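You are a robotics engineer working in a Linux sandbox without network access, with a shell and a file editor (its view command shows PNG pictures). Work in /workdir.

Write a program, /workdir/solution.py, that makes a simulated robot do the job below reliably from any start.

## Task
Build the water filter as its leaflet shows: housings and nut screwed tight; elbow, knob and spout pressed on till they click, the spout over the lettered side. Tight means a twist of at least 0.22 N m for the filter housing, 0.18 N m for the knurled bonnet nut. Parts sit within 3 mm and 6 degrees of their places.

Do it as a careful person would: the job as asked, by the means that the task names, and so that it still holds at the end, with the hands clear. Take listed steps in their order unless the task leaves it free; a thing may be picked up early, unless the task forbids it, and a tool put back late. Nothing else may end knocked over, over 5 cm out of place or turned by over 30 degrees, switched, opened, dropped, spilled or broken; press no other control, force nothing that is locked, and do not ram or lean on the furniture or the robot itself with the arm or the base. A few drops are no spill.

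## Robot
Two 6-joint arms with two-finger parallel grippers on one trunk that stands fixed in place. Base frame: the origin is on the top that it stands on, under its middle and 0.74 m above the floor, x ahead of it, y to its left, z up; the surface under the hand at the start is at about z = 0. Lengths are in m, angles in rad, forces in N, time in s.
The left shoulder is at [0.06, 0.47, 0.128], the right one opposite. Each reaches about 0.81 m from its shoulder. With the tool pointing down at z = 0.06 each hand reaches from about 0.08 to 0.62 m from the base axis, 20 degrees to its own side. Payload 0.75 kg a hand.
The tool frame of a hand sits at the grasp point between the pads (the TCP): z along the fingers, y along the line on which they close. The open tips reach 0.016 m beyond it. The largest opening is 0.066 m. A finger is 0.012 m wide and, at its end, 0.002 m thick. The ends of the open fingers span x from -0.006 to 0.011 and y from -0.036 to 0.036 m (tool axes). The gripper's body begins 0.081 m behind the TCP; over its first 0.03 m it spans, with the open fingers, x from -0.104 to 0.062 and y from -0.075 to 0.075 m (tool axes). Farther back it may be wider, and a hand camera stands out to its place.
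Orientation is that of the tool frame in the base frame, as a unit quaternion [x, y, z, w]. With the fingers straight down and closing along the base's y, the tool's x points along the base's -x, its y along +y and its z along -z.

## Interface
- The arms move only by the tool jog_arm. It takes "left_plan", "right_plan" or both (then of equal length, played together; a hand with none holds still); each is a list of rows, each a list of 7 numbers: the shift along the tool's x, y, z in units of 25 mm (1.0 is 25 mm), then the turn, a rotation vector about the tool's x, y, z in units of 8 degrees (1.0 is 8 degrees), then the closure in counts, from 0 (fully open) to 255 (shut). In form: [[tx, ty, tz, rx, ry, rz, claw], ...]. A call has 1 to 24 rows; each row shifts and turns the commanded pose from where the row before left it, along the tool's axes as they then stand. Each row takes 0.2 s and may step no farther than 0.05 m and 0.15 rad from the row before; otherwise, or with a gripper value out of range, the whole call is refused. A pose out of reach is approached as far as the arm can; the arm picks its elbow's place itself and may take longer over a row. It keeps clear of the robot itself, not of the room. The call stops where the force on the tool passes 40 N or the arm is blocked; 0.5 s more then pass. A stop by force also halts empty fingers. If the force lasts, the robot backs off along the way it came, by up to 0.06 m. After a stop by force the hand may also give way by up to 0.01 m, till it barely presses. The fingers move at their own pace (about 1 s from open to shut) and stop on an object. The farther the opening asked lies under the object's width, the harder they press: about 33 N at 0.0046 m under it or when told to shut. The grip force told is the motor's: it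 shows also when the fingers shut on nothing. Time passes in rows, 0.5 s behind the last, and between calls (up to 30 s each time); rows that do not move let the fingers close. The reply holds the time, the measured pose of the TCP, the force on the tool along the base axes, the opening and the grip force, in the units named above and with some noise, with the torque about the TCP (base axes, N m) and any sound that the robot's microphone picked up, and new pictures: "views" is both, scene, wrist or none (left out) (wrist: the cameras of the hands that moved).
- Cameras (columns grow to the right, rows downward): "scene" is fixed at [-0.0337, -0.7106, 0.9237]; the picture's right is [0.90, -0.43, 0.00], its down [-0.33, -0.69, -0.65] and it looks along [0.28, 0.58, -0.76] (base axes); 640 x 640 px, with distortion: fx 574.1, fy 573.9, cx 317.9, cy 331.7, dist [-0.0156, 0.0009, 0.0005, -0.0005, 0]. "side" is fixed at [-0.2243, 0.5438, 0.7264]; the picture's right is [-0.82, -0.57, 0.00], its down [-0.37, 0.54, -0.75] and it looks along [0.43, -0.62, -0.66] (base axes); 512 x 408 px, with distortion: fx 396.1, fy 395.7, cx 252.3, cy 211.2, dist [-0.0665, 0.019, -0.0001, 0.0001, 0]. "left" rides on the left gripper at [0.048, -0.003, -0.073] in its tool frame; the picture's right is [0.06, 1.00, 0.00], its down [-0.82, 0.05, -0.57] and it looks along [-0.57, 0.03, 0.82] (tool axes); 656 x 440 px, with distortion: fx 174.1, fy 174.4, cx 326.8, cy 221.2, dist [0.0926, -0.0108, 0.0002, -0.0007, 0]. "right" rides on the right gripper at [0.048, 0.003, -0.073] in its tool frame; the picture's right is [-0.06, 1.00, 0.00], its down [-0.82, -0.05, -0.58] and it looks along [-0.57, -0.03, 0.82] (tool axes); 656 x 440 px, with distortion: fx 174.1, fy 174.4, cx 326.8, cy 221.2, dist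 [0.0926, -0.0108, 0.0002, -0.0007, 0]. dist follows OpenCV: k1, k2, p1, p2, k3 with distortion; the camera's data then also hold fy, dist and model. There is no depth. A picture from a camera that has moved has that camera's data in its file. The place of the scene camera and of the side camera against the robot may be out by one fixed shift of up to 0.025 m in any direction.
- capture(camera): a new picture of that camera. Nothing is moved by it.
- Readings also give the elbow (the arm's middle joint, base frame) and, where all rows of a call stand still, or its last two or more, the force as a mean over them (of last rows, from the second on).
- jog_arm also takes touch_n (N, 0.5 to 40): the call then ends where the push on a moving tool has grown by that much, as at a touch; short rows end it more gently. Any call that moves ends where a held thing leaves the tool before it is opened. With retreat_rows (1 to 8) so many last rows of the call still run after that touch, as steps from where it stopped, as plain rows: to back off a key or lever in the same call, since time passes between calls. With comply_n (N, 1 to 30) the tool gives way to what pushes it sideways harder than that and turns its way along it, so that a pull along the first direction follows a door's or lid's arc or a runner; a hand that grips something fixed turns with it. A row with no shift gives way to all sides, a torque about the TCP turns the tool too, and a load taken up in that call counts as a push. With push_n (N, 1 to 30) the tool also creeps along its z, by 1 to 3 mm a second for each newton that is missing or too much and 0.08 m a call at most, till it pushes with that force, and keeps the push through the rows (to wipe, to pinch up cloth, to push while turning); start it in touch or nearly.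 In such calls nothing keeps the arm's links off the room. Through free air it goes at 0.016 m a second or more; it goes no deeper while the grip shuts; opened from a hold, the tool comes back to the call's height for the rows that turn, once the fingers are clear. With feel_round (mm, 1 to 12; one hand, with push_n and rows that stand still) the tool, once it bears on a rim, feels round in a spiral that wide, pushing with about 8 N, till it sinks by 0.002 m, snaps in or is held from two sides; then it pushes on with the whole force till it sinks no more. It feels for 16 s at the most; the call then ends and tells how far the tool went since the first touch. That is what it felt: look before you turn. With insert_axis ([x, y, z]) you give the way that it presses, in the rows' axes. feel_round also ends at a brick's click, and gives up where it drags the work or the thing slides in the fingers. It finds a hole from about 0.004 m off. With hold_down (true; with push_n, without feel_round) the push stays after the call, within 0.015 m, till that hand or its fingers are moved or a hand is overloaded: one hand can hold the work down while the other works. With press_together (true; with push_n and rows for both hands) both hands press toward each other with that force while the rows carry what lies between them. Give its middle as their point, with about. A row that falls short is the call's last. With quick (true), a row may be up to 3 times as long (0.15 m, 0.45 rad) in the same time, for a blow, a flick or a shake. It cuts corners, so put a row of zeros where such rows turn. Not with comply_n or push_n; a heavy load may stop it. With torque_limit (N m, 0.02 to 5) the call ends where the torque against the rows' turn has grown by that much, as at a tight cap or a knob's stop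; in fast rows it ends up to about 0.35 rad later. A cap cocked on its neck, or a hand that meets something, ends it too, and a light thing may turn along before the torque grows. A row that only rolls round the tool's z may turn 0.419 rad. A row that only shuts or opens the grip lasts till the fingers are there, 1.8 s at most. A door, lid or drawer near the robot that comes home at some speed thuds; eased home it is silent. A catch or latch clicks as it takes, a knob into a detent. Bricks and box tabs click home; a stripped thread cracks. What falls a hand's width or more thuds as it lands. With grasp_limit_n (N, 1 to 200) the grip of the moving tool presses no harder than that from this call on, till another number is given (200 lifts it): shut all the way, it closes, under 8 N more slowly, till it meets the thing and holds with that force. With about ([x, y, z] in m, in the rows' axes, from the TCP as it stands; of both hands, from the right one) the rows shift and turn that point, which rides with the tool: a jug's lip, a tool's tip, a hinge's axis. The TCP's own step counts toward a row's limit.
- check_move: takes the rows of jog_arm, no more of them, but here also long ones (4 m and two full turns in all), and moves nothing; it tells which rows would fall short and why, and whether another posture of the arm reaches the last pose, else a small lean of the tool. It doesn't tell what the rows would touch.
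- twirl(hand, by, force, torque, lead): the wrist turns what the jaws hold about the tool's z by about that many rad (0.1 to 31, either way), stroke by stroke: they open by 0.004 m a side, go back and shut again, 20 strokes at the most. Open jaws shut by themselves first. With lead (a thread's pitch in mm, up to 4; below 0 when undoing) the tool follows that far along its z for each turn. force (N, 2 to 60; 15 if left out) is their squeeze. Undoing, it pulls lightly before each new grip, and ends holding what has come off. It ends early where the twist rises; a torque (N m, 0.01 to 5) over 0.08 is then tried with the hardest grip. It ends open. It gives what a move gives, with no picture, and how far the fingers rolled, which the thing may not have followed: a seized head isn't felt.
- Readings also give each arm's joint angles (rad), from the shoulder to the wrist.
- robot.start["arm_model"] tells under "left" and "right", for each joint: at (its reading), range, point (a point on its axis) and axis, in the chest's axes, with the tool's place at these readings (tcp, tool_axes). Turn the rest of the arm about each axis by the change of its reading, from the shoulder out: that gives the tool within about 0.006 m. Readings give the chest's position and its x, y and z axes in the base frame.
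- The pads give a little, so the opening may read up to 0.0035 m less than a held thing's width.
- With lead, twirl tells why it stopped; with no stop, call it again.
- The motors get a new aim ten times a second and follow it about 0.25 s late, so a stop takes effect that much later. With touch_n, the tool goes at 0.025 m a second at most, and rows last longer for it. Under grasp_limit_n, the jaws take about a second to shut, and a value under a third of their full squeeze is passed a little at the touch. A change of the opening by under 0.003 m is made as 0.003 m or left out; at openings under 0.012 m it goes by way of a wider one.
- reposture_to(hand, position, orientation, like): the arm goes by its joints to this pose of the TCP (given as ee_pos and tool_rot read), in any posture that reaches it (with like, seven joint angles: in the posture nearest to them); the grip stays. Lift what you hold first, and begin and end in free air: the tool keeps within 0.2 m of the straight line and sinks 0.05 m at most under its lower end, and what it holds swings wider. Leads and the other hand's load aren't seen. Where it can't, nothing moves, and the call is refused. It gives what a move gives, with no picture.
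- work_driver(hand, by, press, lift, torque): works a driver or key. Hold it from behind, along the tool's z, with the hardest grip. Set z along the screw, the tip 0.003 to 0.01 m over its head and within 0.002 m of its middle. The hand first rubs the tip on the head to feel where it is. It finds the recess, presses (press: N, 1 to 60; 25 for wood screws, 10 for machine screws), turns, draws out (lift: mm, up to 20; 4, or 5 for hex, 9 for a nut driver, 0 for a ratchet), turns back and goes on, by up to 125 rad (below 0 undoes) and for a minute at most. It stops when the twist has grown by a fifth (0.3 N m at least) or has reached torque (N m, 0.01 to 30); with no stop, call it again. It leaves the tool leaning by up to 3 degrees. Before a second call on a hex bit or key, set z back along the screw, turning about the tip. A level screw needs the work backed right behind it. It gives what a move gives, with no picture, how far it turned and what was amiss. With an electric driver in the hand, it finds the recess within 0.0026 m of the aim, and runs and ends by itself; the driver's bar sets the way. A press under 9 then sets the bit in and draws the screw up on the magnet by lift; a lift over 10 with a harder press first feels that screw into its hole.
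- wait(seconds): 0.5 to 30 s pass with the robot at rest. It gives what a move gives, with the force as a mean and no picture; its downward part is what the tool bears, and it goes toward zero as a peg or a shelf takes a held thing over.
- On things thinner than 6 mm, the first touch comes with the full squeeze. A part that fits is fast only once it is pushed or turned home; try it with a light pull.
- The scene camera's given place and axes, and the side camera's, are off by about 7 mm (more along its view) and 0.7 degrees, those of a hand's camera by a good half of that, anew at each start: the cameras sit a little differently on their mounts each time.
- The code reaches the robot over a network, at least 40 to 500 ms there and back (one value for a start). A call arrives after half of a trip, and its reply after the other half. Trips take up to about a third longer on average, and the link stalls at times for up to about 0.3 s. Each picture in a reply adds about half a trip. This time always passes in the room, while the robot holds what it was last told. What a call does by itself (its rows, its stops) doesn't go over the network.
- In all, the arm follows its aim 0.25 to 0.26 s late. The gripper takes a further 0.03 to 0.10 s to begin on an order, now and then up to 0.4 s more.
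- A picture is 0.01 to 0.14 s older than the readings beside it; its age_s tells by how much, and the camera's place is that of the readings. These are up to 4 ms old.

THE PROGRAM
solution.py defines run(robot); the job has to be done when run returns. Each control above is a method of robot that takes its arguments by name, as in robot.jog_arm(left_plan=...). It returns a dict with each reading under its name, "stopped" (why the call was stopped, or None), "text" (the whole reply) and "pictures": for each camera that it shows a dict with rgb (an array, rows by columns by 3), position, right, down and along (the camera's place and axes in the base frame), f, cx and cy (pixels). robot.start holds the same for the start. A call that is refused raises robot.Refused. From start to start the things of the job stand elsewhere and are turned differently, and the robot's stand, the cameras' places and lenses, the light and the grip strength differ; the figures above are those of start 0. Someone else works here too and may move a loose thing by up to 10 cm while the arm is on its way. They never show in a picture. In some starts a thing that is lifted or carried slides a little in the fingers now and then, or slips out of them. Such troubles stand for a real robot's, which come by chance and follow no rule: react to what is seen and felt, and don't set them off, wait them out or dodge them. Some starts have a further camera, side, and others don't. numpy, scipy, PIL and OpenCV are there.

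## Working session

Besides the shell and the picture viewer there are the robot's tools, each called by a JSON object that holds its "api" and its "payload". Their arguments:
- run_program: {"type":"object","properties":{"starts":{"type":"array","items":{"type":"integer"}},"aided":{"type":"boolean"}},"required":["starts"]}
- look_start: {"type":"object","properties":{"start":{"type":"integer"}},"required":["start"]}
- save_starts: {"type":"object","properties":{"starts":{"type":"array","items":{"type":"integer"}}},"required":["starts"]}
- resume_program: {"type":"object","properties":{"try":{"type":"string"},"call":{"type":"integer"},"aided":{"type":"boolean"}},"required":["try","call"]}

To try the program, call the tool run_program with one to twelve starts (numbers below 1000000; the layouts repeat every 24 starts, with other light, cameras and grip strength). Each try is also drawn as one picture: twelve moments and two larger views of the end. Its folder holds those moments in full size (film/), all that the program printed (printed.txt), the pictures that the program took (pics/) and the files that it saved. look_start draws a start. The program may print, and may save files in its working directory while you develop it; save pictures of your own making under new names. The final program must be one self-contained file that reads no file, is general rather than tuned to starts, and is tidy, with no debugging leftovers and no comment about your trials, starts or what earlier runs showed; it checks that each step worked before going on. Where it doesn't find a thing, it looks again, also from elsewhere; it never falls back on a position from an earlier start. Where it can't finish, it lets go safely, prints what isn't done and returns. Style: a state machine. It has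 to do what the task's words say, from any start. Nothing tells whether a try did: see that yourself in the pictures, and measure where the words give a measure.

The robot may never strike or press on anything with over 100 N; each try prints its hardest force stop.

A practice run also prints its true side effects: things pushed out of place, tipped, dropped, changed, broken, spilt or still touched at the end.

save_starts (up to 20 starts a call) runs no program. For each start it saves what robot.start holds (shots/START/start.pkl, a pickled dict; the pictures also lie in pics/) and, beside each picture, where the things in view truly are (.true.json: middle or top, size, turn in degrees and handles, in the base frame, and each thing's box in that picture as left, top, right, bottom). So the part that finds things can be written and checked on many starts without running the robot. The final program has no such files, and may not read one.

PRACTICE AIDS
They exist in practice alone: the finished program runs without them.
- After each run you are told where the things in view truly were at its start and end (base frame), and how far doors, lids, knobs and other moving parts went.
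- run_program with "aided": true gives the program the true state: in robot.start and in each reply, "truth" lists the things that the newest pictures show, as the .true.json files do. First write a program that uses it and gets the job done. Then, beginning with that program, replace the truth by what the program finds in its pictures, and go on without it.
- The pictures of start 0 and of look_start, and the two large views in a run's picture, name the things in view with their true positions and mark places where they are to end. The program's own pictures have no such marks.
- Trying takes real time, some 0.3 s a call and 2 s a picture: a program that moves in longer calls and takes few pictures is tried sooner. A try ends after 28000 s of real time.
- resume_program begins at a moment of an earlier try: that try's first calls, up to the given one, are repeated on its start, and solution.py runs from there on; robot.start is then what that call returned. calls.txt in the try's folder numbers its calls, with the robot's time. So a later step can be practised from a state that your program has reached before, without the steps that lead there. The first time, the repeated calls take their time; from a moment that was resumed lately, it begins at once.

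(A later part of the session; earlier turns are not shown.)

```bash
cd /workdir && cat src/i_job.py
```

```text
# ------------------------------------------------------------------ the job

PATIENCE = 9    # mishaps in one step, after which the job is given up
AWKWARD = 45    # the cost over which a plan is no good
SNUG = 0.16     # N m: a twist that shows a thread to be run down
DRAG = 0.1      # N m: how much of the twist that is read may be the wrist's own friction
COST = attrgetter("cost")
LEANS = np.array([0, -10, 10, -20, 20, -30]) * DEG
ALL_LEANS = np.arange(-150, 151, 7.5) * DEG


class Job:
    """The state machine: each state is a method that gives the next one."""

    def __init__(self, robot):
        self.robot = robot
        self.arms = [Arm(robot, "left"), Arm(robot, "right")]
        self.base = Thing("base")
        self.steps = [(step, Thing(step.kind)) for step in STEPS]
        self.todo = list(self.steps)
        self.room = Room(self.arms, [Thing("robot", pose()), Thing("leaflet"), self.base, Thing("rack")]
                         + [part for _, part in self.todo])
        self.views = []      # those from the lookouts, till the arms are calibrated
        self.fitted = {}     # the parts that are in, with their places in the base's axes
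        self.lost = {}       # the parts to look for, with their last places
        self.leads = []      # the spots that have been looked at in vain in this step
        self.bumps = []      # the poses in which a hand has met something in this step
        self.tried = set()   # the parts that have been brought to their seats
        self.flaws = []      # what has gone wrong for good
        self.mishaps = 0     # in this step
        self.setbacks = 0    # how often a finished step has come undone
        self.step = self.part = self.plan = self.arm = None
        self.held = None     # the part's pose in the tool's axes, as measured
        self.sketch = None   # its outline as it looked when the fingers shut
        self.offset = np.zeros(3)    # how far the seat is seen to lie off its station

    def run(self):
        state = self.look_around
        state = resumed(self) or state  #D
        while state:
            try:
                checkpoint(self, state)  #D
                state = state()
            except (Trouble, self.robot.Refused, ValueError) as trouble:
                print(f"{self.step.kind if self.step else 'start'}, {state.__name__}: {trouble}"[:90])
                note("TROUBLE", traceback.format_exc() if isinstance(trouble, ValueError) else trouble)  #D
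                self.mishaps += 1
                if isinstance(trouble, Blocked) and self.arm:
                    self.bumps.append(self.arm.tool())
                hopeless = self.mishaps - PATIENCE - 3
                state = self.recover if hopeless < 0 else self.abandon if hopeless == 0 else None
        undone = self.flaws + [step.kind for step, _ in self.todo]
        print("Not done: " + ", ".join(undone) if undone else "The filter is built.")

    # ---- what is where

    def target(self, height, angle=None):
        """The place of the part over its station."""
        if angle is None:
            angle = self.plan.turn if self.plan else 0
        return self.base.place @ pose([self.step.station * MM, 0, height * MM]) @ spun(angle)

    def height(self, point):
        return carry(self.arm.tool(), point)[2] / MM - self.base.place[2, 3] / MM

    def askew(self):
        """How far the held part points off its direction, if it has one."""
        if self.held is None or self.part.shape.round or self.plan.rest is not None:
            return 0.0
        return heading(inverse(self.target(0)) @ self.arm.tool() @ self.held)

    def stack(self):
        """The parts that are in at this step's station, from the bottom up."""
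        return [part for part, seat in self.fitted.items() if abs(seat[0, 3] / MM - self.step.station) < 5]

    def bare_cartridges(self):
        """The cartridges that are in with no housing over them, each with its stopper."""
        columns = [[part for step, part in self.steps if step.station == station] for station in (SEDIMENT, CARBON)]
        return [(cartridge, stopper) for _, cartridge, stopper, housing in columns
                if cartridge in self.fitted and housing not in self.tried]

    def clicked(self):
        return any("snap" in arm.heard for arm in self.arms)

    def place_base(self, place):
        self.base.place = place
        for part, seat in self.fitted.items():
            part.place = place @ seat

    def place_in_base(self, place):
        self.part.place, self.fitted[self.part] = place, inverse(self.base.place) @ place

    def lose(self, part):
        self.fitted.pop(part, None)
        self.lost.setdefault(part, part.place)
        part.place = None

    def track_base(self, *views):
        """Measures the base anew; if it is not about where it was, looks for it farther off."""
        shape, last, others = self.base.shape, self.base.place, self.room.around(self.base)
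        slack = (4, 4, 1, 0.15, 0.15, 2)
        turned = [raised(last, up * MM) @ spun(angle * DEG) for angle in range(-2, 3) for up in (-1.5, 1.5)]
        starts = [last] + [start for _, start in slide(views, shape, turned, grid(8 * MM, 1.33 * MM), others)[:3]]
        place = max((fit(views, shape, last, slack, others, start=start)[0] for start in starts),
                    key=lambda place: likeness(views, shape, place, others=others)[0] - 3 * norm((place - last)[:3, 3]))
        note("base moved", np.round(to_twist(inverse(last) @ place) / MM, 1), likeness(views, shape, place, others=others))  #D
        if likeness(views, shape, place, others=others)[0] > 0.2:
            return self.place_base(place)
        _, start = slide(views, shape, [last @ spun(a * DEG) for a in range(-45, 46, 3)], grid(0.12, 6 * MM), blur=3.0)[0]
        place, _ = fit(views, shape, start, slack, reaches=(6, 4, 3, 2, 2))
        if likeness(views, shape, place)[0] > 0.3:
            self.place_base(place)
        raise Trouble("the base is not where it was")

    def watch(self, view):
        """Sees that the tall loose parts which the view shows are still in their places."""
        for _, part in self.todo[1:]:
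            others = self.room.around(part)
            if part.place is not None and part.shape.radius > 0.04 and visibility(view, part.middle(), others) > 0.7:
                score, _ = slide([view], part.shape, [part.place], grid(12 * MM, 2 * MM), others)[0]
                note("watch", part.kind, round(score, 2))  #D
                if score < 0.13:
                    self.lose(part)
                    raise Trouble(f"a {part.kind} has been moved")

    def close_ups(self, part):
        views = self.room.circle(part.middle(), 0.06 + 1.3 * part.shape.radius)
        for view in views: snap(self, view, "close", part)  #D
        return views

    def doubt(self, part, last, place):
        """What speaks against finding the part there: it is far from its last place, out of reach or was a false lead."""
        middle = carry(place, part.shape.middle)
        far = 0 if last is None else norm(middle[:2] - last[:2, 3])
        return (0.08 * ramp(far, 0.12, 0.3) + 0.3 * ramp(abs(middle[0] - 0.22), 0.26, 0.34)
                + 0.05 * sum(norm(middle - lead) < 0.04 for lead in self.leads))

    def study(self, part, guesses, doubt=lambda place: 0):
        """Looks at the guessed places from close by and puts the part where it is seen best, if anywhere."""
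        found, enough = [(-np.inf, None)], (0.32 if part.shape.shiny else 0.28) - 0.04 * ramp(len(self.leads), 3, 8)
        for part.place in guesses:
            self.leads.append(part.middle())
            views = self.close_ups(part)
            score, place = identify(views, part, self.room.around(part)) if views else (0, None)
            if score > enough:
                self.leads.pop()
                found = ranked(found + [(score - doubt(place), place)])
            if found[0][0] > 1.25 * enough:
                break
        part.place = found[0][1]
        note("STUDY", part.kind, round(found[0][0], 2), part.place is not None and (np.round(part.middle() / MM), round(tilt(part.place) / DEG)))  #D
        if part.place is not None and views: snap(self, views[-1], "studied", part)  #D
        return part.place is not None

    def confirm(self, part):
        """Measures the part from close by; gives whether it is seen about where it was."""
        last = part.place
        if self.study(part, [last]):
            return True
        part.place = last
        return False

    def measure(self, closely):
        """Where the part is seen at its station: that place, its likeness there and that in its seat."""
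        step, part = self.step, self.part
        self.place_in_base(self.target(step.seat))
        self.arm.set_opening(OPENING)
        views = closely and self.close_ups(part) or [self.arm.look()]
        self.track_base(*views)
        seat, others = part.place, self.room.around(part)
        places = [raised(seat, up * MM) @ spun(angle * DEG) for up in np.arange(0, step.entry - step.seat + 3, 1.5)
                  for angle in ([0] if part.shape.round else range(-180, 180, 4))]
        if not part.shape.round:    # it may lean while it is loose
            _, start = slide(views, part.shape, places, STILL, others, 2.0)[0]
            places = [start @ pose(axes=turn((tip + Z * angle) * DEG)) for tip in grid(6, 1.5) for angle in (-4, 0, 4)]
        _, start = slide(views, part.shape, places, grid(0.7 * MM, 0.7 * MM), others)[0]
        place, _ = fit(views, part.shape, start, (0.7, 0.7, 10, 1, 1, 10), others)
        score, seated = (likeness(views, part.shape, each, others=others)[0] for each in (place, seat))
        note("INSPECT", step.kind, round(score, 2), np.round(to_twist(inverse(seat) @ place) / np.repeat([MM, DEG], 3), 1), "at seat", round(seated, 2)); snap(self, views[-1], "after")  #D
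        if score < 0.22 and not closely:
            return self.measure(True)
        return place, score, seated

    # ---- planning

    def takes(self, grips, leans):
        """The ways in which an arm can take the part."""
        part = self.part
        for arm, grip, lean in product(self.arms, grips, leans):
            gap = min((grip.width + 18) * MM, OPENING)
            for spin in np.array(grip.spins) * DEG:
                hold = grip.tool(spin, lean)
                cost = self.room.effort(arm, part.place @ hold, 0.035, gap, part, 3 if part in self.fitted else 8)
                cost += grip.cost + 3 * abs(np.sin(spin)) * (part.kind == "gasket")    # its rest leaves room at the sides
                cost += 8 * sum(norm(to_twist(inverse(bump) @ part.place @ hold)) < 0.8 for bump in self.bumps)
                if cost < AWKWARD and fits_hand(part.shape, hold, grip.width):
                    yield Plan(cost, arm, grip, spin, lean)

    def seatings(self, takes, any_way_round=False):
        """Completes each take with the best way into the seat."""
        bottom, directed = max(self.step.seat, self.step.lowest), not self.part.shape.round

        @lru_cache(None)
        def effort(arm, grip, spin, lean):
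            end = self.target(bottom, 0) @ grip.tool(spin * DEG, lean)
            cost = self.room.effort(arm, end, (self.step.clear + 14 - bottom) * MM, (grip.width + 6) * MM, self.part)
            return cost + abs(lean / DEG - grip.lean) / 12 - abs(end[:3, 1] @ self.base.place[:3, 0])

        for take in takes:
            cost, angle = min((effort(take.arm, take.grip, round(take.spin / DEG + angle) % 360, take.lean)
                               + 15 * (directed and angle > 0), angle)
                              for angle in range(0, 360, 360 if directed and not any_way_round else 15))
            yield replace(take, cost=take.cost + cost, turn=angle * DEG)

    def slanted_holds(self):
        """The holds by which a part that lies could go straight into its seat, the best first."""
        plans = [Plan(grip.cost, arm, grip, spin * DEG, side * lean * DEG)
                 for arm, grip, side, lean in product(self.arms, GRIPS[self.step.kind], (-1, 1), (30, 45, 60))
                 for spin in grip.spins]
        plans = self.seatings([plan for plan in plans if fits_hand(self.part.shape, plan.hold(), plan.grip.width)], True)
        return [(plan.cost, plan.arm, plan.hold()) for plan in sorted(plans, key=COST) if plan.cost < AWKWARD]

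    def set_downs(self, takes):
        """Completes the best takes with a free spot where the part is stood up or, if it has a peg, laid handily."""
        part, shape = self.part, self.part.shape
        spots = list(self.room.free_spots(part, part.middle(), self.target(0, 0)[:3, 3]))
        slanted = self.slanted_holds() if shape.peg else []

        def attitude(axes):
            return 10 * abs(axes[2, 2]) if shape.peg else min(tilt(axes) / (2 * DEG), 8 + tilt(axes) / (8 * DEG))

        def onward(rest):
            lying = about(carry(rest, shape.middle), swing(rest[:3, 2], unit(rest[:3, 2] * [1, 1, 0]))) @ rest
            least = AWKWARD if slanted else 0
            for cost, arm, hold in slanted:
                if cost < least and abs(lying[2] @ hold[:, 1]) < 0.14:
                    least = min(least, cost + self.room.effort(arm, lying @ hold, 0.035, 0.04, part))
            return least

        takes = sorted(takes, key=lambda take: take.cost + abs(take.lean) / (8 * DEG))
        for take in [take for arm in self.arms for take in [take for take in takes if take.arm is arm][:6]]:
            gap, back, plans = (take.grip.width + 12) * MM, take.hold()[:3, :3].T, []
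            leans = {min(np.arange(-most, most + 1, 2.5) * DEG, key=lambda lean: attitude(pointing(0, lean) @ back) + abs(lean))
                     for most in np.arange(22.5, 61, 7.5)}
            for (rank, spot), yaw in product(enumerate(spots), np.arange(0, 360, 45) * DEG):
                ways = []
                for lean in leans:
                    rest = pose(axes=pointing(yaw, lean) @ back) @ pose(-shape.middle)
                    rest = pose(spot - Z * carry(rest, shape.hull)[:, 2].min()) @ rest
                    cost = rank / 2 + attitude(rest) + self.room.effort(take.arm, rest @ take.hold(), 0.035, gap, part)
                    ways.append(replace(take, cost=take.cost + cost, rest=rest))
                plans.append(min(ways, key=COST))
            best = None
            for plan in sorted(plans, key=COST):
                if not best or plan.cost < best.cost:
                    plan.cost += onward(plan.rest)
                    best = min(best or plan, plan, key=COST)
            yield best

    def adopt(self, plans, most):
        """Takes up the best plan that the robot's body allows; after mishaps, chance has a say."""
        chance, best = np.random.default_rng(self.mishaps), None
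        plans = [replace(plan, cost=plan.cost + max(self.mishaps - 1, 0) * chance.random()) for plan in plans]
        for plan in sorted(plans, key=COST):
< truncated lines 265-556 >
...ding = GRIPS[self.step.kind], self.part.shape.peg, tilt(self.part.place) < 15 * DEG
        if standing and self.adopt(self.seatings(self.takes(grips[:1], LEANS)), AWKWARD / 2):
            return self.approach
        takes = list(self.takes(grips if standing or peg else grips[1:] or grips, ALL_LEANS))
        direct = [take for take in takes if peg or take.grip is grips[0]]
        if self.adopt(self.seatings(direct, not standing), AWKWARD):
            return self.approach
        plans = list(self.set_downs(takes))
        if self.adopt(plans, AWKWARD):
            return self.approach
        plans += self.set_downs(self.takes(list(snatches(self.part)), np.arange(-45, 46, 15) * DEG))
        if self.adopt(plans, 2 * AWKWARD):
            return self.approach
        raise Trouble("no hand can take it where it is")

    def approach(self):
        """Comes down round the part, measuring it on the way."""
        arm, part, grip, hold = self.arm, self.part, self.plan.grip, self.plan.hold()
        rises = max(self.headroom(part.place @ hold) + 0.02, 0.035) + np.arange(5) * 0.01
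        free = self.room.clearance(arm, [arm.nearest(arm.above(part.place @ hold, up)) for up in rises],
                                   (grip.width + 26) * MM, [part])
        rise, others = rises[np.argmax(free > 0.012)], self.room.around(part)
        slack = (5, 5, 0.4, 0.1, 0.1, 0.1) if part.shape.round and tilt(part.place) < DEG else (5, 5, 0.4, 0.5, 0.5, 3)
        view = self.hover(arm.above(part.place @ hold, rise), grip.width + 26)
        _, start = slide([view], part.shape, [part.place], grid(12 * MM, MM), others)[0]
        place, _ = fit([view], part.shape, part.place, slack, others, start=start)
        note("part moved", np.round(to_twist(inverse(part.place) @ place) / MM, 1), likeness([view], part.shape, place, others=others))  #D
        part.place = place
        snap(self, view, "hover")  #D
        if likeness([view], part.shape, place, others=others)[0] < 0.22:
            raise Trouble("it is not where it was")
        if not self.mishaps:
            self.watch(view)
        arm.set_opening((grip.width + (9 if part.kind == "gasket" else 16)) * MM)
        arm.move(arm.above(part.place @ hold, rise - 0.01))
        arm.follow([arm.nearest(arm.above(part.place @ hold, up)) for up in np.arange(8 * MM, rise - 0.012, 8 * MM)[::-1]])
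        self.creep(Z * FINGERTIP, carry(part.place @ hold, Z * FINGERTIP))
        view = arm.look()
        part.place, _ = fit([view], part.shape, place, slack, others)
        note("part moved", np.round(to_twist(inverse(place) @ part.place) / MM, 1), likeness([view], part.shape, part.place, others=others)); snap(self, view, "at")  #D
        if likeness([view], part.shape, part.place, others=others)[0] < 0.12:
            raise Trouble("it is not between the fingers")
        if self.creep(Z * FINGERTIP, carry(part.place @ hold, Z * FINGERTIP)) > 5 * MM:
            raise Trouble("the hand does not get there")
        return self.grasp

    def grasp(self):
        """Shuts the fingers, notes how the part sits in them and lifts it."""
        arm, part = self.arm, self.part
        arm.set_opening(0)
        view = arm.send([], rest=2, look=True, grasp_limit_n=self.step.squeeze)
        note("gap", arm.gap)  #D
        if not self.plan.grip.fills(arm.gap):
            raise Trouble("the fingers did not close on it")
        self.held = inverse(arm.tool()) @ part.place
        note("pinch", np.round(carry(self.held @ self.plan.hold(), PINCH) / MM, 1), "gap", arm.gap)  #D
        self.held[1, 3] -= carry(self.held @ self.plan.hold(), PINCH)[1]
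        if part.kind == "gasket":
            turns = [Y * a + Z * b for a in range(-15, 16, 5) for b in range(-12, 13, 3)]
            self.held = self.swung(view, part.shape, turns, grid(2 * MM, MM, X, Z), (3, 0.4, 3, 2, 8, 6))[2]
        part.place = arm.tool() @ self.held
        self.sketch = sketch(view, part.shape, part.place)
        snap(self, view, "shut")  #D
        if part in self.fitted and self.plan.rest is None and abs(self.askew()) < 40 * DEG:
            return self.push_home
        self.fitted.pop(part, None)
        self.lift()
        return self.bring if self.plan.rest is None else self.set_down

    def set_down(self):
        """Puts the held part on a free spot of the table."""
        arm, rest, hull = self.arm, self.plan.rest, self.part.shape.hull
        view = self.carry_to(raised(rest, 0.025))
        if self.sketch and self.plan.grip.fills(view.gap):
            self.check_hold(view)
        snap(self, view, "down")  #D
        arm.move(raised(rest, 9 * MM) @ inverse(self.held), 4 * MM)
        self.sink(carry(self.held, hull[carry(rest, hull)[:, 2].argmin()]), -6, 2)
        self.part.place = arm.tool() @ self.held
        self.let_go()
        self.withdraw()
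        self.mishaps += 1
        self.lose(self.part)
        return self.choose

    def regard(self):
        """Sees over a bare spot how a part that has slipped sits in the fingers, and feels its length on the table."""
        arm, part = self.arm, self.part
        spots = [pose(spot, self.target(0)[:3, :3] @ turn(Z * angle * DEG))
                 for spot in self.room.free_spots(part, part.middle(), arm.shoulder) for angle in range(0, 360, 45)]

        def handiest(held):
            return ranked((-self.room.effort(arm, spot @ inverse(held), 0.06, arm.gap, part), spot) for spot in spots)[0]

        view = self.carry_to(raised(handiest(self.held)[1], 0.05))
        turns, shifts = np.outer(range(-48, 49, 3), Y), grid(21 * MM, 1.5 * MM, X, Z)
        _, merit, held = self.swung(view, part.shape, turns, shifts, (6, 0.4, 12, 2, 40, 4))
        ease, spot = handiest(held)
        if merit < 0.2 or ease < -AWKWARD:
            self.plan = next(self.set_downs([self.plan]))
            return self.set_down
        self.held, foot = held, held[:3, 3]
        self.carry_to(raised(spot, 0.025))
        arm.move(raised(spot, 0.012) @ inverse(held), 4 * MM)
        error = self.sink(foot, -12, 2) * MM    # it lies along the camera's line of sight
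        self.held = pose((EYE - foot) * error / (arm.tool()[2, :3] @ (foot - EYE))) @ held
        self.sketch = sketch(view, part.shape, view.tool() @ self.held)
        part.place = view.tool() @ self.held; snap(self, view, "regard")  #D
        self.lift()
        return self.bring

    def bring(self):
        """Carries the part over its seat and measures both once more."""
        arm, step = self.arm, self.step
        self.tried.add(self.part)
        view = self.carry_to(self.target(step.clear + 22))
        self.check_hold(view)
        self.track_base(view)
        snap(self, view, "over")  #D
        self.offset = np.zeros(3)
        if step.kind == "stopper":    # the cartridge under it has play on its spigot
            host = self.stack()[-1]
            seen = fit([view], host.shape, host.place, (1.5, 1.5, 0.3, 0.3, 0.3, 0.1), self.room.around(host))[0]
            self.offset = carry(seen - host.place, Z * 0.085) * [1, 1, 0]
            note("host", self.offset / MM)  #D
        arm.move(self.target(step.clear + 11) @ inverse(self.held), 4 * MM)
        if step.clear > step.entry:
            self.creep(self.held[:3, 3], self.target(step.clear + 2)[:3, 3])
            arm.move(self.target(min(step.entry + 11, step.clear)) @ inverse(self.held))
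        view = arm.look()
        self.check_hold(view)
        self.track_base(view)
        snap(self, view, "near")  #D
        return self.insert

    def insert(self):
        """Feels the part into the mouth of its seat and pushes it down."""
        step, foot = self.step, self.held[:3, 3]
        centre = line = self.target(step.entry + 2)[:3, 3] + self.offset
        self.creep(foot, centre)
        while self.sink(foot, step.caught - 2, 2, line) > step.caught and not self.clicked():
            self.peck(foot, centre)
            line = None
        self.check_give()
        off = carry(self.arm.tool(), foot) - centre
        if norm(off[:2]) > 3 * MM:    # it has tipped: the mouth holds its foot while the hand rights it
            self.arm.nudge(foot, unit(off[:2]) * 2 * MM - off[:2], [0], push=1)
        if self.part.shape.round:
            self.sink(foot, step.lowest or step.seat - 6, step.force)
        else:    # it cannot be turned once it has clicked, so it is left loose till its direction has been seen
            self.rock(step.seat + (6 if self.plan.turn else 4.5))
            self.check_give()
        note("  end", np.round(self.height(foot), 1), self.arm.force, self.arm.torque)  #D
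        if norm((carry(self.arm.tool(), foot) - centre)[:2]) > 8 * MM:
            raise Trouble("it has slid off its seat")
        return self.release

    def push_home(self):
        """Turns the part that stands loose in its seat to point the right way, then pushes it till it clicks."""
        self.held = inverse(self.arm.tool()) @ self.base.place @ self.fitted.pop(self.part)
        angle, centre = self.askew(), self.target(0)[:3, 3]
        self.arm.follow([self.arm.nearest(about(centre, turn(Z * -angle * share)) @ self.arm.tool())
                         for share in np.linspace(0, 1, int(abs(angle) / 0.1) + 2)[1:]], push=0.1)
        if abs(angle) < 15 * DEG:
            self.rock(self.step.seat - 6)
        self.mishaps += not self.clicked()
        return self.release

    def release(self):
        self.place_in_base(self.target(max(self.height(self.held[:3, 3]), self.step.seat)))
        self.let_go()
        self.withdraw()
        view = self.arm.look()
        self.track_base(view)
        snap(self, view, "free")  #D
        return self.fasten

    def fasten(self):
        """Decides what the part in its seat still needs."""
        if self.step.torque:
            return self.screw
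        if self.clicked():
            return self.inspect
        return self.sight if not self.part.shape.round else self.press if self.step.press else self.inspect

    def sight(self):
        """Measures which way the part points while it stands loose in its seat."""
        if self.mishaps >= PATIENCE:
            return self.finish
        place, score, _ = self.measure(True)
        if score < 0.22:
            raise Trouble("it is not seen in its seat")
        self.place_in_base(place)
        straight = abs(heading(self.fitted[self.part])) < 3 * DEG
        return self.press if straight and self.step.press and self.mishaps % 3 == 2 else self.choose_grip

    def press(self):
        """Presses the part home, from a second side if once is not enough."""
        step, turns, height = self.step, [], np.inf
        while len(turns) < 2 and not self.clicked() and (step.clicks or height > step.seat + 2):
            reached, yaw = self.press_once(turns)
            turns, height = turns + [yaw], min(height, reached)
        if not self.clicked() and (step.clicks or abs(height - step.seat) > 4):
            raise Trouble("it does not go home")
        return self.inspect

    def screw(self):
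        """Runs the part down its thread with a light grip, then tightens it degree by degree."""
        step, part, grip = self.step, self.part, self.step.grip()
        self.place_in_base(self.target((self.fitted[part][2, 3] / MM + step.seat) / 2))    # half way down its thread
        arm, lean, spins = self.sweep()
        note("SWEEP", arm.name, lean / DEG, len(spins))  #D
        self.use(arm)
        holds, snug, proofs = [grip.tool(spin, lean) for spin in spins], False, 0
        self.track_base(self.hover(raised(part.place @ holds[0], 0.03), grip.width + 12))
        arm.move(raised(part.place @ holds[0], 6 * MM))
        for turns in np.arange(0, 7, np.ptp(spins) / (2 * np.pi)):
            if snug:
                twist = self.stroke(spins[0] - np.arange(1, 15)[:, None] * DEG, lean, 200, step.torque + 2 * DRAG)
                snug, proofs = twist > SNUG, proofs + (twist > step.torque + DRAG)
                if twist > step.torque + 2 * DRAG or proofs == 3:
                    arm.move(raised(arm.tool(), 0.04))
                    return self.inspect
            else:    # the light grip may slip at the thread's end, so less and less twist is taken as its sign
                sign = SNUG * ramp(turns, 4.5, 1.5)
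                snug = self.stroke(np.array_split(spins[1:], len(spins) // 7 + 1 + bool(lean)), lean, 20, sign) > sign
            reached = np.argmin([norm(to_twist(inverse(part.place @ hold) @ arm.tool())) for hold in holds])
            back = [arm.nearest(raised(part.place @ hold, 4 * MM)) for hold in holds[reached::-1]]
            self.track_base(arm.follow(back, rest=1, look=True))
        raise Trouble("it does not get tight")

    def inspect(self):
        """Sees that the part is down in its seat and points the right way."""
        step, part = self.step, self.part
        place, score, seated = self.measure(not part.shape.round or step.hidden or self.mishaps)
        if score < 0.2 and not step.hidden and not self.clicked():
            raise Trouble("it is not seen in its seat")
        sure = score > max(0.25, 1.3 * seated)
        if sure and (place - part.place)[2, 3] > 5 * MM and not step.press and not self.clicked():
            raise Trouble("it is not down in its seat")
        if not part.shape.round and abs(heading(inverse(self.base.place) @ place)) > 6 * DEG:
            self.flaws.append(f"the {step.kind} does not point the right way")
        self.todo.pop(0)
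        self.plan, self.mishaps, self.leads, self.bumps, part.shape = None, 0, [], [], SHAPES[part.kind]
        for arm in self.arms:
            arm.heard = ""
        return self.choose

    def recover(self):
        """After a mishap: tries again with a part that is still held, else draws back and looks for it."""
        if self.held is not None:
            self.arm.send([], rest=2)
            self.part.place = self.arm.tool() @ self.held
            if self.clicked():
                return self.release
            if self.arm.gap > 2.5 * MM:
                self.lift()
                firm = self.plan.grip.fills(self.arm.gap) and self.plan.rest is None
                if firm and self.mishaps % 4 and self.mishaps < PATIENCE:
                    return self.bring if self.sketch else self.regard
                self.plan = next(self.set_downs([self.plan]))
                return self.set_down
        for self.arm in sorted(self.arms, key=lambda arm: arm is self.arm):
            self.let_go()
            self.arm.rise()
        if self.part:
            self.lose(self.part)
        return self.choose

    def finish(self):
        for arm in sorted(self.arms, key=lambda arm: arm.tool()[2, 3]):
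            self.room.park(arm)

    def abandon(self):
        """The last resort when even drawing back fails."""
        for arm in self.arms:
            arm.set_opening(OPENING)
            arm.send([], rest=1)


def run(robot):
    Job(robot).run()
```

```bash
cd /workdir && sed -n 262,560p src/i_job.py
```

```text
        chance, best = np.random.default_rng(self.mishaps), None
        plans = [replace(plan, cost=plan.cost + max(self.mishaps - 1, 0) * chance.random()) for plan in plans]
        for plan in sorted(plans, key=COST):
            if plan.cost < most:
                self.use(plan.arm)
                end = self.target(self.step.entry, plan.turn) if plan.rest is None else plan.rest
                leeway = min(plan.arm.leeway(place @ plan.hold()) for place in (self.part.place, end))
                cost = plan.cost + 15 * ramp(leeway, 14 * MM, 2 * MM) ** 2
                if leeway and cost < most:
                    most, best = cost, plan
                    note("PLAN", self.step.kind, plan.arm.name, round(cost, 1), "leeway", leeway / MM, "tips", plan.grip.tips, "lean", round(plan.lean / DEG), "yaws", round(heading(-self.part.place @ plan.hold()) / DEG), round(heading(-end @ plan.hold()) / DEG), "rest", plan.rest is not None and (np.round(end[:3, 3] / MM), round(tilt(end) / DEG)))  #D
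        if best:
            self.plan = best
            self.use(best.arm)
        return best

    def sweep(self):
        """The arm, the lean and the run of the hand's turns that give the best stroke on a thread."""
        grip, spins, sweeps = self.step.grip(), np.arange(720, 0, -7.5) * DEG, []
        for arm, lean in product(self.arms, np.array([0, 15, -15, 20, -20, 25, -25, 30, -30, 35, -35]) * DEG):
            tools = [self.part.place @ grip.tool(spin, lean) for spin in spins[:48]]
            way = [arm.joints_for(tool) for tool in tools]
            free = self.room.clearance(arm, way, (grip.width + 10) * MM, self.stack(), alone=True)
            good = np.tile((free > 8 * MM) & [arm.reaches(tool) for tool in tools], 2)
            for first, last in np.flatnonzero(np.diff(np.r_[False, good, False])).reshape(-1, 2):
                strain = max(ramp(arm.overreach(tool), -0.1, 0) for tool in (tools * 2)[first:last])
                merit = min(last - first, 14) - abs(lean) / (4 * DEG) - 2 * strain
                sweeps.append((merit, arm, lean, spins[first:last][:40]))
        return max(sweeps, key=lambda sweep: sweep[0])[1:]

    # ---- motions

    def use(self, arm):
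        self.arm = arm
        self.room.make_way(arm)

    def hover(self, tool, gap):
        """Takes the empty hand to a pose and looks."""
        self.arm.set_opening(gap * MM)
        return self.room.travel(self.arm, tool, rest=1, look=True)

    def carry_to(self, place):
        """Takes the held part to a place and looks."""
        load = carry(self.held, self.part.shape.hull[::2])
        return self.room.travel(self.arm, place @ inverse(self.held), [self.part], load, rest=1, look=True)

    def headroom(self, tool):
        """How far the tool has to rise for its fingertips to pass over the part."""
        return carry(self.part.place, self.part.shape.hull)[:, 2].max() - carry(tool, Z * FINGERTIP)[2]

    def lift(self):
        """Lifts the held part, and all the way out if it is at its station."""
        foot, rise = self.held[:3, 3], 0.03
        if norm((carry(self.arm.tool(), foot) - self.target(0)[:3, 3])[:2]) < 0.03:
            rise = max((self.step.clear + 15 - self.height(foot)) * MM, 5 * MM)
        self.arm.move(self.arm.above(self.arm.tool(), rise))

    def let_go(self):
        self.arm.set_opening(self.arm.gap + 9 * MM)
        self.held = None
        self.arm.follow([self.arm.joints], push=0.1, rest=1)

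    def withdraw(self):
        """Takes the open fingers up off the part, first backing out from under it if it overhangs them."""
        arm, start, ways = self.arm, self.arm.tool(), []
        for back in (0, 0.015, 0.03):
            corner = start @ pose(-Z * back)
            end = arm.above(corner, max(self.headroom(corner) + 0.015, 0.025))
            way = arm.line(start, corner, 8 * MM) * bool(back) + arm.line(corner, end, 8 * MM)
            ways.append((np.minimum(self.room.clearance(arm, way, arm.gap), -2 * MM).min() - back / 10, way))
        arm.follow(ways[0][1] if self.part.shape.round else ranked(ways)[0][1])
        arm.set_opening(OPENING)

    def creep(self, point, goal):
        """Lowers a point of the tool onto the goal by small steps that mend the aim; gives how far off it ends."""
        for _ in range(6):
            error = goal - carry(self.arm.tool(), point)
            note("  creep", np.round(error / MM, 1))  #D
            if error[2] > -1.2 * MM and norm(error[:2]) < 1.5 * MM:
                break
            self.arm.nudge(point, np.clip(error[:2], -0.01, 0.01), [np.clip(-0.9 * error[2], 0, 6 * MM)])
        return norm(goal - carry(self.arm.tool(), point))

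    def sink(self, point, bottom, force, line=None):
        """Lowers a point of the tool till it is that low, something snaps or the push has grown to the force.

        It is steered along the upright line through the given point, if there is one.
        """
        arm, push, stalled = self.arm, 0.1, False
        for _ in range(30):
            before = self.height(point)
            note("  sink", np.round(carry(inverse(self.target(0, 0)) @ arm.tool(), point) / MM, 1), push, arm.force, arm.torque)  #D
            push += 4 * stalled
            if before < bottom + 0.3 or self.clicked() or stalled and (push > 1.5 * force or arm.force[2] > force):
                break
            stride = 0.4 if stalled else min(before - bottom + 0.3, 2.5 if force < 10 else 4)
            aside = np.zeros(2) if line is None else (line - carry(arm.tool(), point))[:2]
            try:
                arm.nudge(point, aside * (not stalled), [stride * MM], spin=np.clip(-self.askew(), -DEG, DEG), push=push)
            except Blocked:
                return before
            stalled = before - self.height(point) < 0.6
        return self.height(point)

    def rock(self, bottom):
        """Pushes the held part till it is that low or clicks, from a little to each side if it jams."""
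        foot, centre = self.held[:3, 3], self.target(0)[:3, 3]
        for aside in np.array([0 * X, X, Y, -X, -Y, 0 * X]) * 2.5 * MM:
            if self.sink(foot, bottom, self.step.force) < bottom + 1.5 or self.clicked():
                return
            self.arm.nudge(foot, (centre + aside - carry(self.arm.tool(), foot))[:2], [0, 0], push=2)
        raise Trouble("it jams")

    def peck(self, foot, centre):
        """Hops the part from where it bears on the rim to the next likeliest spot, till it sinks."""
        arm, start = self.arm, self.arm.joints
        first = landed = carry(arm.tool(), foot)
        ahead, across, _ = turn(Z * heading(arm.tool())).T
        error = np.clip(self.height(foot) - self.step.entry, -2, 2) * MM    # it lies along the camera's line of sight
        shifts, lag = grid(4.5 * MM, 0.25 * MM), np.zeros(2)
        spots, odds = centre + ahead * error * 0.7 + shifts, np.exp(-np.hypot(shifts @ ahead, 1.5 * shifts @ across) / MM)
        for index in range(24):
            odds *= 1 - 0.95 * np.exp(-(norm((spots - landed)[:, :2]) / (1.1 * MM)) ** 2)
            spot = spots[odds.argmax()]
            depth = 2.5 + ramp(index, 3, 15) * self.step.squeeze / 12    # it may be in the mouth already, but stick
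            arm.nudge(foot, (spot - first)[:2] + lag, np.array([-2, -3.5, -1, 1, depth]) * MM, start, push=0.1)
            landed = carry(arm.tool(), foot)
            note("  peck", *[np.round(carry(inverse(self.target(0, 0)), p) / MM, 1) for p in (spot, landed)], arm.force)  #D
            if first[2] - landed[2] > MM or self.height(foot) < self.step.caught:
                return
            lag = np.clip(lag + (spot - landed)[:2] / min(index + 1.3, 3), -4 * MM, 4 * MM)
        raise Trouble("it does not go in")

    def swung(self, view, shape, turns, shifts, slack):
        """Fits the held part, turned and shifted in the fingers; gives its merit before and after, and its pose there."""
        tool = view.tool()
        place, pinch = tool @ self.held, tool @ pose(PINCH)
        whole = match(view, shape, place, STILL)[1, 0]

        def merit(moved):
            edges, length = match(view, shape, moved, STILL)[:2, 0]
            change = to_twist(inverse(pinch) @ moved @ inverse(place) @ pinch) / np.repeat([MM, DEG], 3)
            return edges / (max(length, whole) + 5) - 0.04 * norm(change / slack)

        turned = [pinch @ pose(axes=turn(vector * DEG)) @ inverse(pinch) @ place for vector in turns]
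        starts = sorted((start for _, start in slide([view], shape, turned, shifts @ tool[:3, :3].T)), key=merit)
        best = max((fit([view], shape, place, slack, frame=pinch, start=start)[0] for start in starts[-3:]), key=merit)
        note("hold", np.round(to_twist(inverse(pinch) @ best @ inverse(place) @ pinch) / np.repeat([MM, DEG], 3), 1), np.round([merit(place), merit(best)], 2), "gap", view.gap)  #D
        return merit(place), merit(best), inverse(tool) @ best

    def check_hold(self, view):
        """Sees whether the part has slid in the fingers; gives how far its foot has gone."""
        if not self.plan.grip.fills(view.gap):
            raise Trouble("it is no longer held as it was taken")
        turns, shifts, before = np.outer(range(-24, 25, 2), Y), np.outer(range(-6, 11), Z * MM), self.held
        old, new, held = self.swung(view, self.sketch, turns, shifts, (1.5, 0.4, 4, 1, 8, 1.5))
        if max(old, new) < 0.16:
            self.held, self.sketch = inverse(view.tool()) @ raised(view.tool() @ self.held, -0.015), None
            raise Trouble("it has slipped in the fingers")
        if new > old + 0.05:
            note("SLID")  #D
            self.held = held
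        self.part.place = view.tool() @ self.held
        return norm((self.held - before)[:3, 3])

    def check_give(self):
        """Sees that it was the part that sank under a push, and not the fingers along it."""
        if not self.clicked() and self.check_hold(self.arm.look()) > 3.5 * MM:
            raise Trouble("it has given way in the fingers")

    def press_once(self, avoid):
        """Presses on the part with the fingertips; gives the height at which it sits and the hand's turn."""
        step, (gap, top) = self.step, self.step.press
        face, choices = carry(self.part.place, Z * top * MM), []
        for arm, lean, yaw in product(self.arms, LEANS, np.arange(0, 360, 30) * DEG):
            point = np.array([(3.5 - 6 * np.sign(lean) * (gap > 0)) * MM, 0, FINGERTIP])    # where the tips touch
            tool = pose(face, pointing(yaw, lean)) @ pose(-point)
            cost = abs(lean) / (5 * DEG) + sum(4 * np.cos(yaw - other) ** 2 for other in avoid) + (arm is not self.arm)
            choices.append((cost + self.room.effort(arm, raised(tool, -0.01), 0.03, gap * MM, self.part), arm, tool, point))
        cost, arm, tool, point = min(choices, key=lambda choice: choice[0])
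        note("PRESS", arm.name, round(cost, 1), round(np.arcsin(tool[2, 0]) / DEG))  #D
        self.use(arm)
        self.track_base(self.hover(raised(tool, 0.018), gap))
        face = carry(self.part.place, Z * top * MM)
        arm.move(pose(face + Z * 8 * MM, tool[:3, :3]) @ pose(-point), 4 * MM)
        self.creep(point, face + Z * 2 * MM)
        height = self.sink(point, step.seat + top - 5, 30, face) - top
        note("  pressed", round(height, 1), arm.force)  #D
        arm.move(raised(arm.tool(), 0.025))
        return height, heading(tool)

    def twist(self, spins, lean):
        """Turns the gripped part on its axis, bearing down lightly; gives the twist at the end."""
        arm, tools = self.arm, [self.part.place @ self.step.grip().tool(spin, lean) for spin in spins]
        level = carry(arm.tool() - tools[0], PINCH)[2]
        arm.follow([arm.nearest(raised(tool, level)) for tool in tools], push=3)
        note("  turn", round(spins[-1] / DEG), np.round(carry(inverse(self.target(0, 0)) @ arm.tool(), PINCH) / MM, 1), "T", round(-arm.torque @ arm.forward(arm.joints)[:3, 2], 2), arm.force, arm.gap, arm.squeeze)  #D
        return -arm.torque @ arm.forward(arm.joints)[:3, 2]

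    def stroke(self, stages, lean, squeeze, limit):
        """Grips, turns by stages till the twist reaches the limit and lets go; gives the greatest twist."""
        arm, grip, most = self.arm, self.step.grip(), 0
        self.creep(PINCH, carry(self.part.place @ grip.tool(stages[0][0], lean), PINCH))
        arm.set_opening(0)
        arm.send([], rest=1, grasp_limit_n=squeeze)
        if not grip.fills(arm.gap):
            raise Trouble("the fingers did not close on it")
        for spins in stages:
            most = max(most, self.twist(spins, lean))
            if most > limit:
                break
        self.let_go()
        return most

    # ---- states

    def look_around(self):
        """Calibrates the arms and finds the things."""
        self.views += self.room.tour()
        self.place_base(calibrate(self.arms, self.views))
        note("errors", *[np.round(arm.errors / MM, 1) for arm in self.arms], to_twist(self.base.place))  #D
        survey(self.room, self.views)
        self.lost = {part: None for _, part in self.todo if part.place is None}
        self.views, self.mishaps = [], 0
        for thing in self.room.around():
            if thing.kind == "spout":    # its arch may hang over its neighbours
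                self.confirm(thing)
        return self.choose

    def choose(self):
        """Decides what comes next for the first step that is not done."""
        if not self.todo or self.mishaps >= PATIENCE:
            return self.finish
        if self.base.place is None:
            return self.look_around
        self.step, self.part = step, part = self.todo[0]
        if part.place is None:
            self.lose(part)
        if self.lost:
            return self.review if self.mishaps and self.setbacks < 4 and self.bare_cartridges() else self.search
        *aside, height = (inverse(self.target(0, 0)) @ part.place)[:3, 3] / MM
        pressed = (step.press or step.clicks) and self.mishaps < 3
        highest = step.entry + 3 if step.torque else step.caught + 1 if pressed else step.seat + 3
        if part in self.tried and norm(aside) < 4 and tilt(part.place) < 10 * DEG and height < highest:
            self.place_in_base(self.target(max(height, step.seat)))
            return self.fasten
        return self.choose_grip if part.shape.round else self.scrutinise

    def review(self):
        """Sees that the bare cartridges are still on; one that is not has its steps taken up again."""
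        views = self.room.circle(carry(self.base.place, X * (SEDIMENT + CARBON) / 2 * MM), 0.2, TALLEST)
        self.track_base(*views)
        for part, stopper in self.bare_cartridges():
            score, _ = slide(views, part.shape, [part.place], grid(4 * MM, MM), self.room.around(part))[0]
            note("REVIEW", part.kind, round(score, 2))  #D
            if score < 0.16:
                self.lose(part)
                if stopper in self.tried:    # it will have stayed in the cartridge
                    self.lose(stopper)
                    del self.lost[stopper]
                    part.shape = Shape(*part.shape.solids, STOPPER_TOP)
                self.todo = [entry for entry in self.steps if entry in self.todo or entry[1] in (part, stopper)]
                self.plan, self.mishaps, self.setbacks = None, 0, self.setbacks + 1
        return self.search if self.mishaps else self.choose

    def search(self):
        """Looks for a lost part from high over its last place, in its seat, then from all the lookouts."""
        part = max(self.lost, key=lambda part: part.shape.radius)
        last = self.lost.pop(part)
        doubt = partial(self.doubt, part, last)
        if last is not None:
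            views = self.room.circle(last[:3, 3] * [1, 1, 0], 0.2, TALLEST)
            if self.study(part, guesses(views, part.shape, self.room.around(), doubt) + [last], doubt):
                return self.choose
        if part is self.part and part in self.tried and self.mishaps not in (3, 6):
            part.place, score, _ = self.measure(True)
            del self.fitted[part]
            if score > (0.13 if self.step.hidden else 0.3):
                return self.choose
            part.place = None
        views = self.room.tour()
        self.track_base(*best_views(views, self.base.middle(), []))
        if not self.study(part, guesses(views, part.shape, self.room.around(), doubt), doubt) and part is self.part:
            raise Trouble("it is nowhere to be seen")
        return self.choose

    def scrutinise(self):
        """Measures from close by how the part stands or lies."""
        if not self.confirm(self.part):
            raise Trouble("it is not where it was")
        return self.choose_grip

    def choose_grip(self):
        """Picks the arm and the grip; a part that cannot go straight to its seat is first put elsewhere."""
        grips, peg, standing = GRIPS[self.step.kind], self.part.shape.peg, tilt(self.part.place) < 15 * DEG
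        if standing and self.adopt(self.seatings(self.takes(grips[:1], LEANS)), AWKWARD / 2):
            return self.approach
        takes = list(self.takes(grips if standing or peg else grips[1:] or grips, ALL_LEANS))
        direct = [take for take in takes if peg or take.grip is grips[0]]
```

```bash
cd /workdir && awk 'length>120 {print FNR": "$0}' solution.py; cat build.py
```

```text
322:                    *[rod(radius, 0, top, at=(60, y, 0)) for y in (-470, 470) for radius, top in ((108, 15), (70, 160))]),
838:         if in_the_open and abs(self.trim + miss).max() > 0.025:    # the robot's own aim has drifted from the one kept here
1281:     fits = [place for place in fits if not any(other.distance(carry(place, shape.middle[None])) < 0 for other in others)]
1592:         _, start = slide(views, shape, [last @ spun(a * DEG) for a in range(-45, 46, 3)], grid(0.12, 6 * MM), blur=3.0)[0]
1613:         """What speaks against finding the part there: it is far from its last place, out of reach or was a false lead."""
1672:                 cost += grip.cost + 3 * abs(np.sin(spin)) * (part.kind == "gasket")    # its rest leaves room at the sides
1698:         plans = self.seatings([plan for plan in plans if fits_hand(self.part.shape, plan.hold(), plan.grip.width)], True)
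1721:             leans = {min(np.arange(-most, most + 1, 2.5) * DEG, key=lambda lean: attitude(pointing(0, lean) @ back) + abs(lean))
1835:                 arm.nudge(point, aside * (not stalled), [stride * MM], spin=np.clip(-self.askew(), -DEG, DEG), push=push)
1857:         spots, odds = centre + ahead * error * 0.7 + shifts, np.exp(-np.hypot(shifts @ ahead, 1.5 * shifts @ across) / MM)
1870:         """Fits the held part, turned and shifted in the fingers; gives its merit before and after, and its pose there."""
1912:             choices.append((cost + self.room.effort(arm, raised(tool, -0.01), 0.03, gap * MM, self.part), arm, tool, point))
2056:         arm.follow([arm.nearest(arm.above(part.place @ hold, up)) for up in np.arange(8 * MM, rise - 0.012, 8 * MM)[::-1]])
2108:             return ranked((-self.room.effort(arm, spot @ inverse(held), 0.06, arm.gap, part), spot) for spot in spots)[0]
"""python build.py [final | dev [extra.py]]: joins src/*.py into solution.py; lines ending in #D are for development only."""
import sys,glob,re
def text(dev):
    t='\n\n'.join(open(f).read().strip('\n')+'\n' for f in sorted(glob.glob('/workdir/src/?_*.py')))
    if not dev: t=''.join(l for l in t.splitlines(True) if not l.rstrip().endswith('#D'))
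    return t
if __name__=='__main__':
    dev=sys.argv[1]!='final';t=text(dev)
    if dev: t+='\n\n'+open('/workdir/dev/hooks.py').read()+''.join('\n'+open(f).read() for f in sys.argv[2:])
    open('/workdir/solution.py','w').write(t);compile(t,'solution.py','exec');print(len(t.splitlines()),'lines')
```

```bash
cd /workdir && cat dev/ed.py && sed -n 318,324p solution.py && sed -n 834,841p solution.py && sed -n 1276,1284p solution.py
```

```text
def sub(f,a,b):
    import glob
    f=glob.glob('/workdir/src/%s_*.py'%f)[0] if len(f)==1 else f
    t=open(f).read();assert t.count(a)==1,(f,a,t.count(a));open(f,'w').write(t.replace(a,b))
def cut(f,a,z,b):
    """replaces from a up to (not including) z"""
    import glob
    f=glob.glob('/workdir/src/%s_*.py'%f)[0] if len(f)==1 else f
    t=open(f).read();assert t.count(a)==1,(f,a,t.count(a));i=t.index(a);j=t.index(z,i+len(a)) if z else len(t);open(f,'w').write(t[:i]+b+t[j:])
OPEN_FINGERS = Shape(*[wire(*ends * [1, side, 1]) for ends in FINGER_EDGES for side in (-1, 1)])
STOPPER_TOP = Lathe([(0, 85), (12.6, 85), (12.6, 87.1), (6.2, 87.1), (6.1, 98), (0, 98)], "grey")    # on a cartridge
SHAPES = {
    "robot": Shape(rod(50, 0, 65), rod(40, 65, 115), rod(30, 115, 800, at=(-12, 0, 0)),
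                   *[rod(radius, 0, top, at=(60, y, 0)) for y in (-470, 470) for radius, top in ((108, 15), (70, 160))]),
    "leaflet": Shape(Slab(300, 425, 2, -3, 0, "pale", at=(63, 0, 136), axes=turn(Y * -65 * DEG))),
    "base": Shape(Slab(310, 90, 10.5, 3, 30, "pale"), boss(SEDIMENT), boss(CARBON), socket(INLET, 11, 6.55, 54),
            at = joints
        aims = [q for a, b in zip([self.backward(self.aim)] + aims, aims) for q in self.between(a, b, 1.25)]
        view = self.send([self.forward(joints) for joints in aims], **options)
        miss = at - self.joints
        if in_the_open and abs(self.trim + miss).max() > 0.025:    # the robot's own aim has drifted from the one kept here
            self.aim, self.trim = self.forward(aims[-1] - self.trim - miss), np.zeros(6)
        elif not push and not self.short:
            self.trim = np.clip(self.trim + LEARNING * np.clip(miss, -0.015, 0.015), -0.025, 0.025)
        count = 1 if shape.round and abs(rest[2, 2]) > 0.99 else int(np.clip(span / (2 * MM), 24, 60))
        places = [pose(spot) @ spun(2 * np.pi * k / count) @ rest for k in range(count)]
        found += slide(views, shape, places, grid(span + 8 * MM, max(2 * MM, span / 16)), others, 2.0)[:2]
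    fits = [fit(views, shape, place, (5, 5, 1, 0.1, 0.1, 8), others, reaches=(5, 3, 2, 2))[0]
            for _, place in ranked(found)[:3]]
    fits = [place for place in fits if not any(other.distance(carry(place, shape.middle[None])) < 0 for other in others)]
    return (slide(views, shape, fits, STILL, others) + [(0, None)])[0]
```

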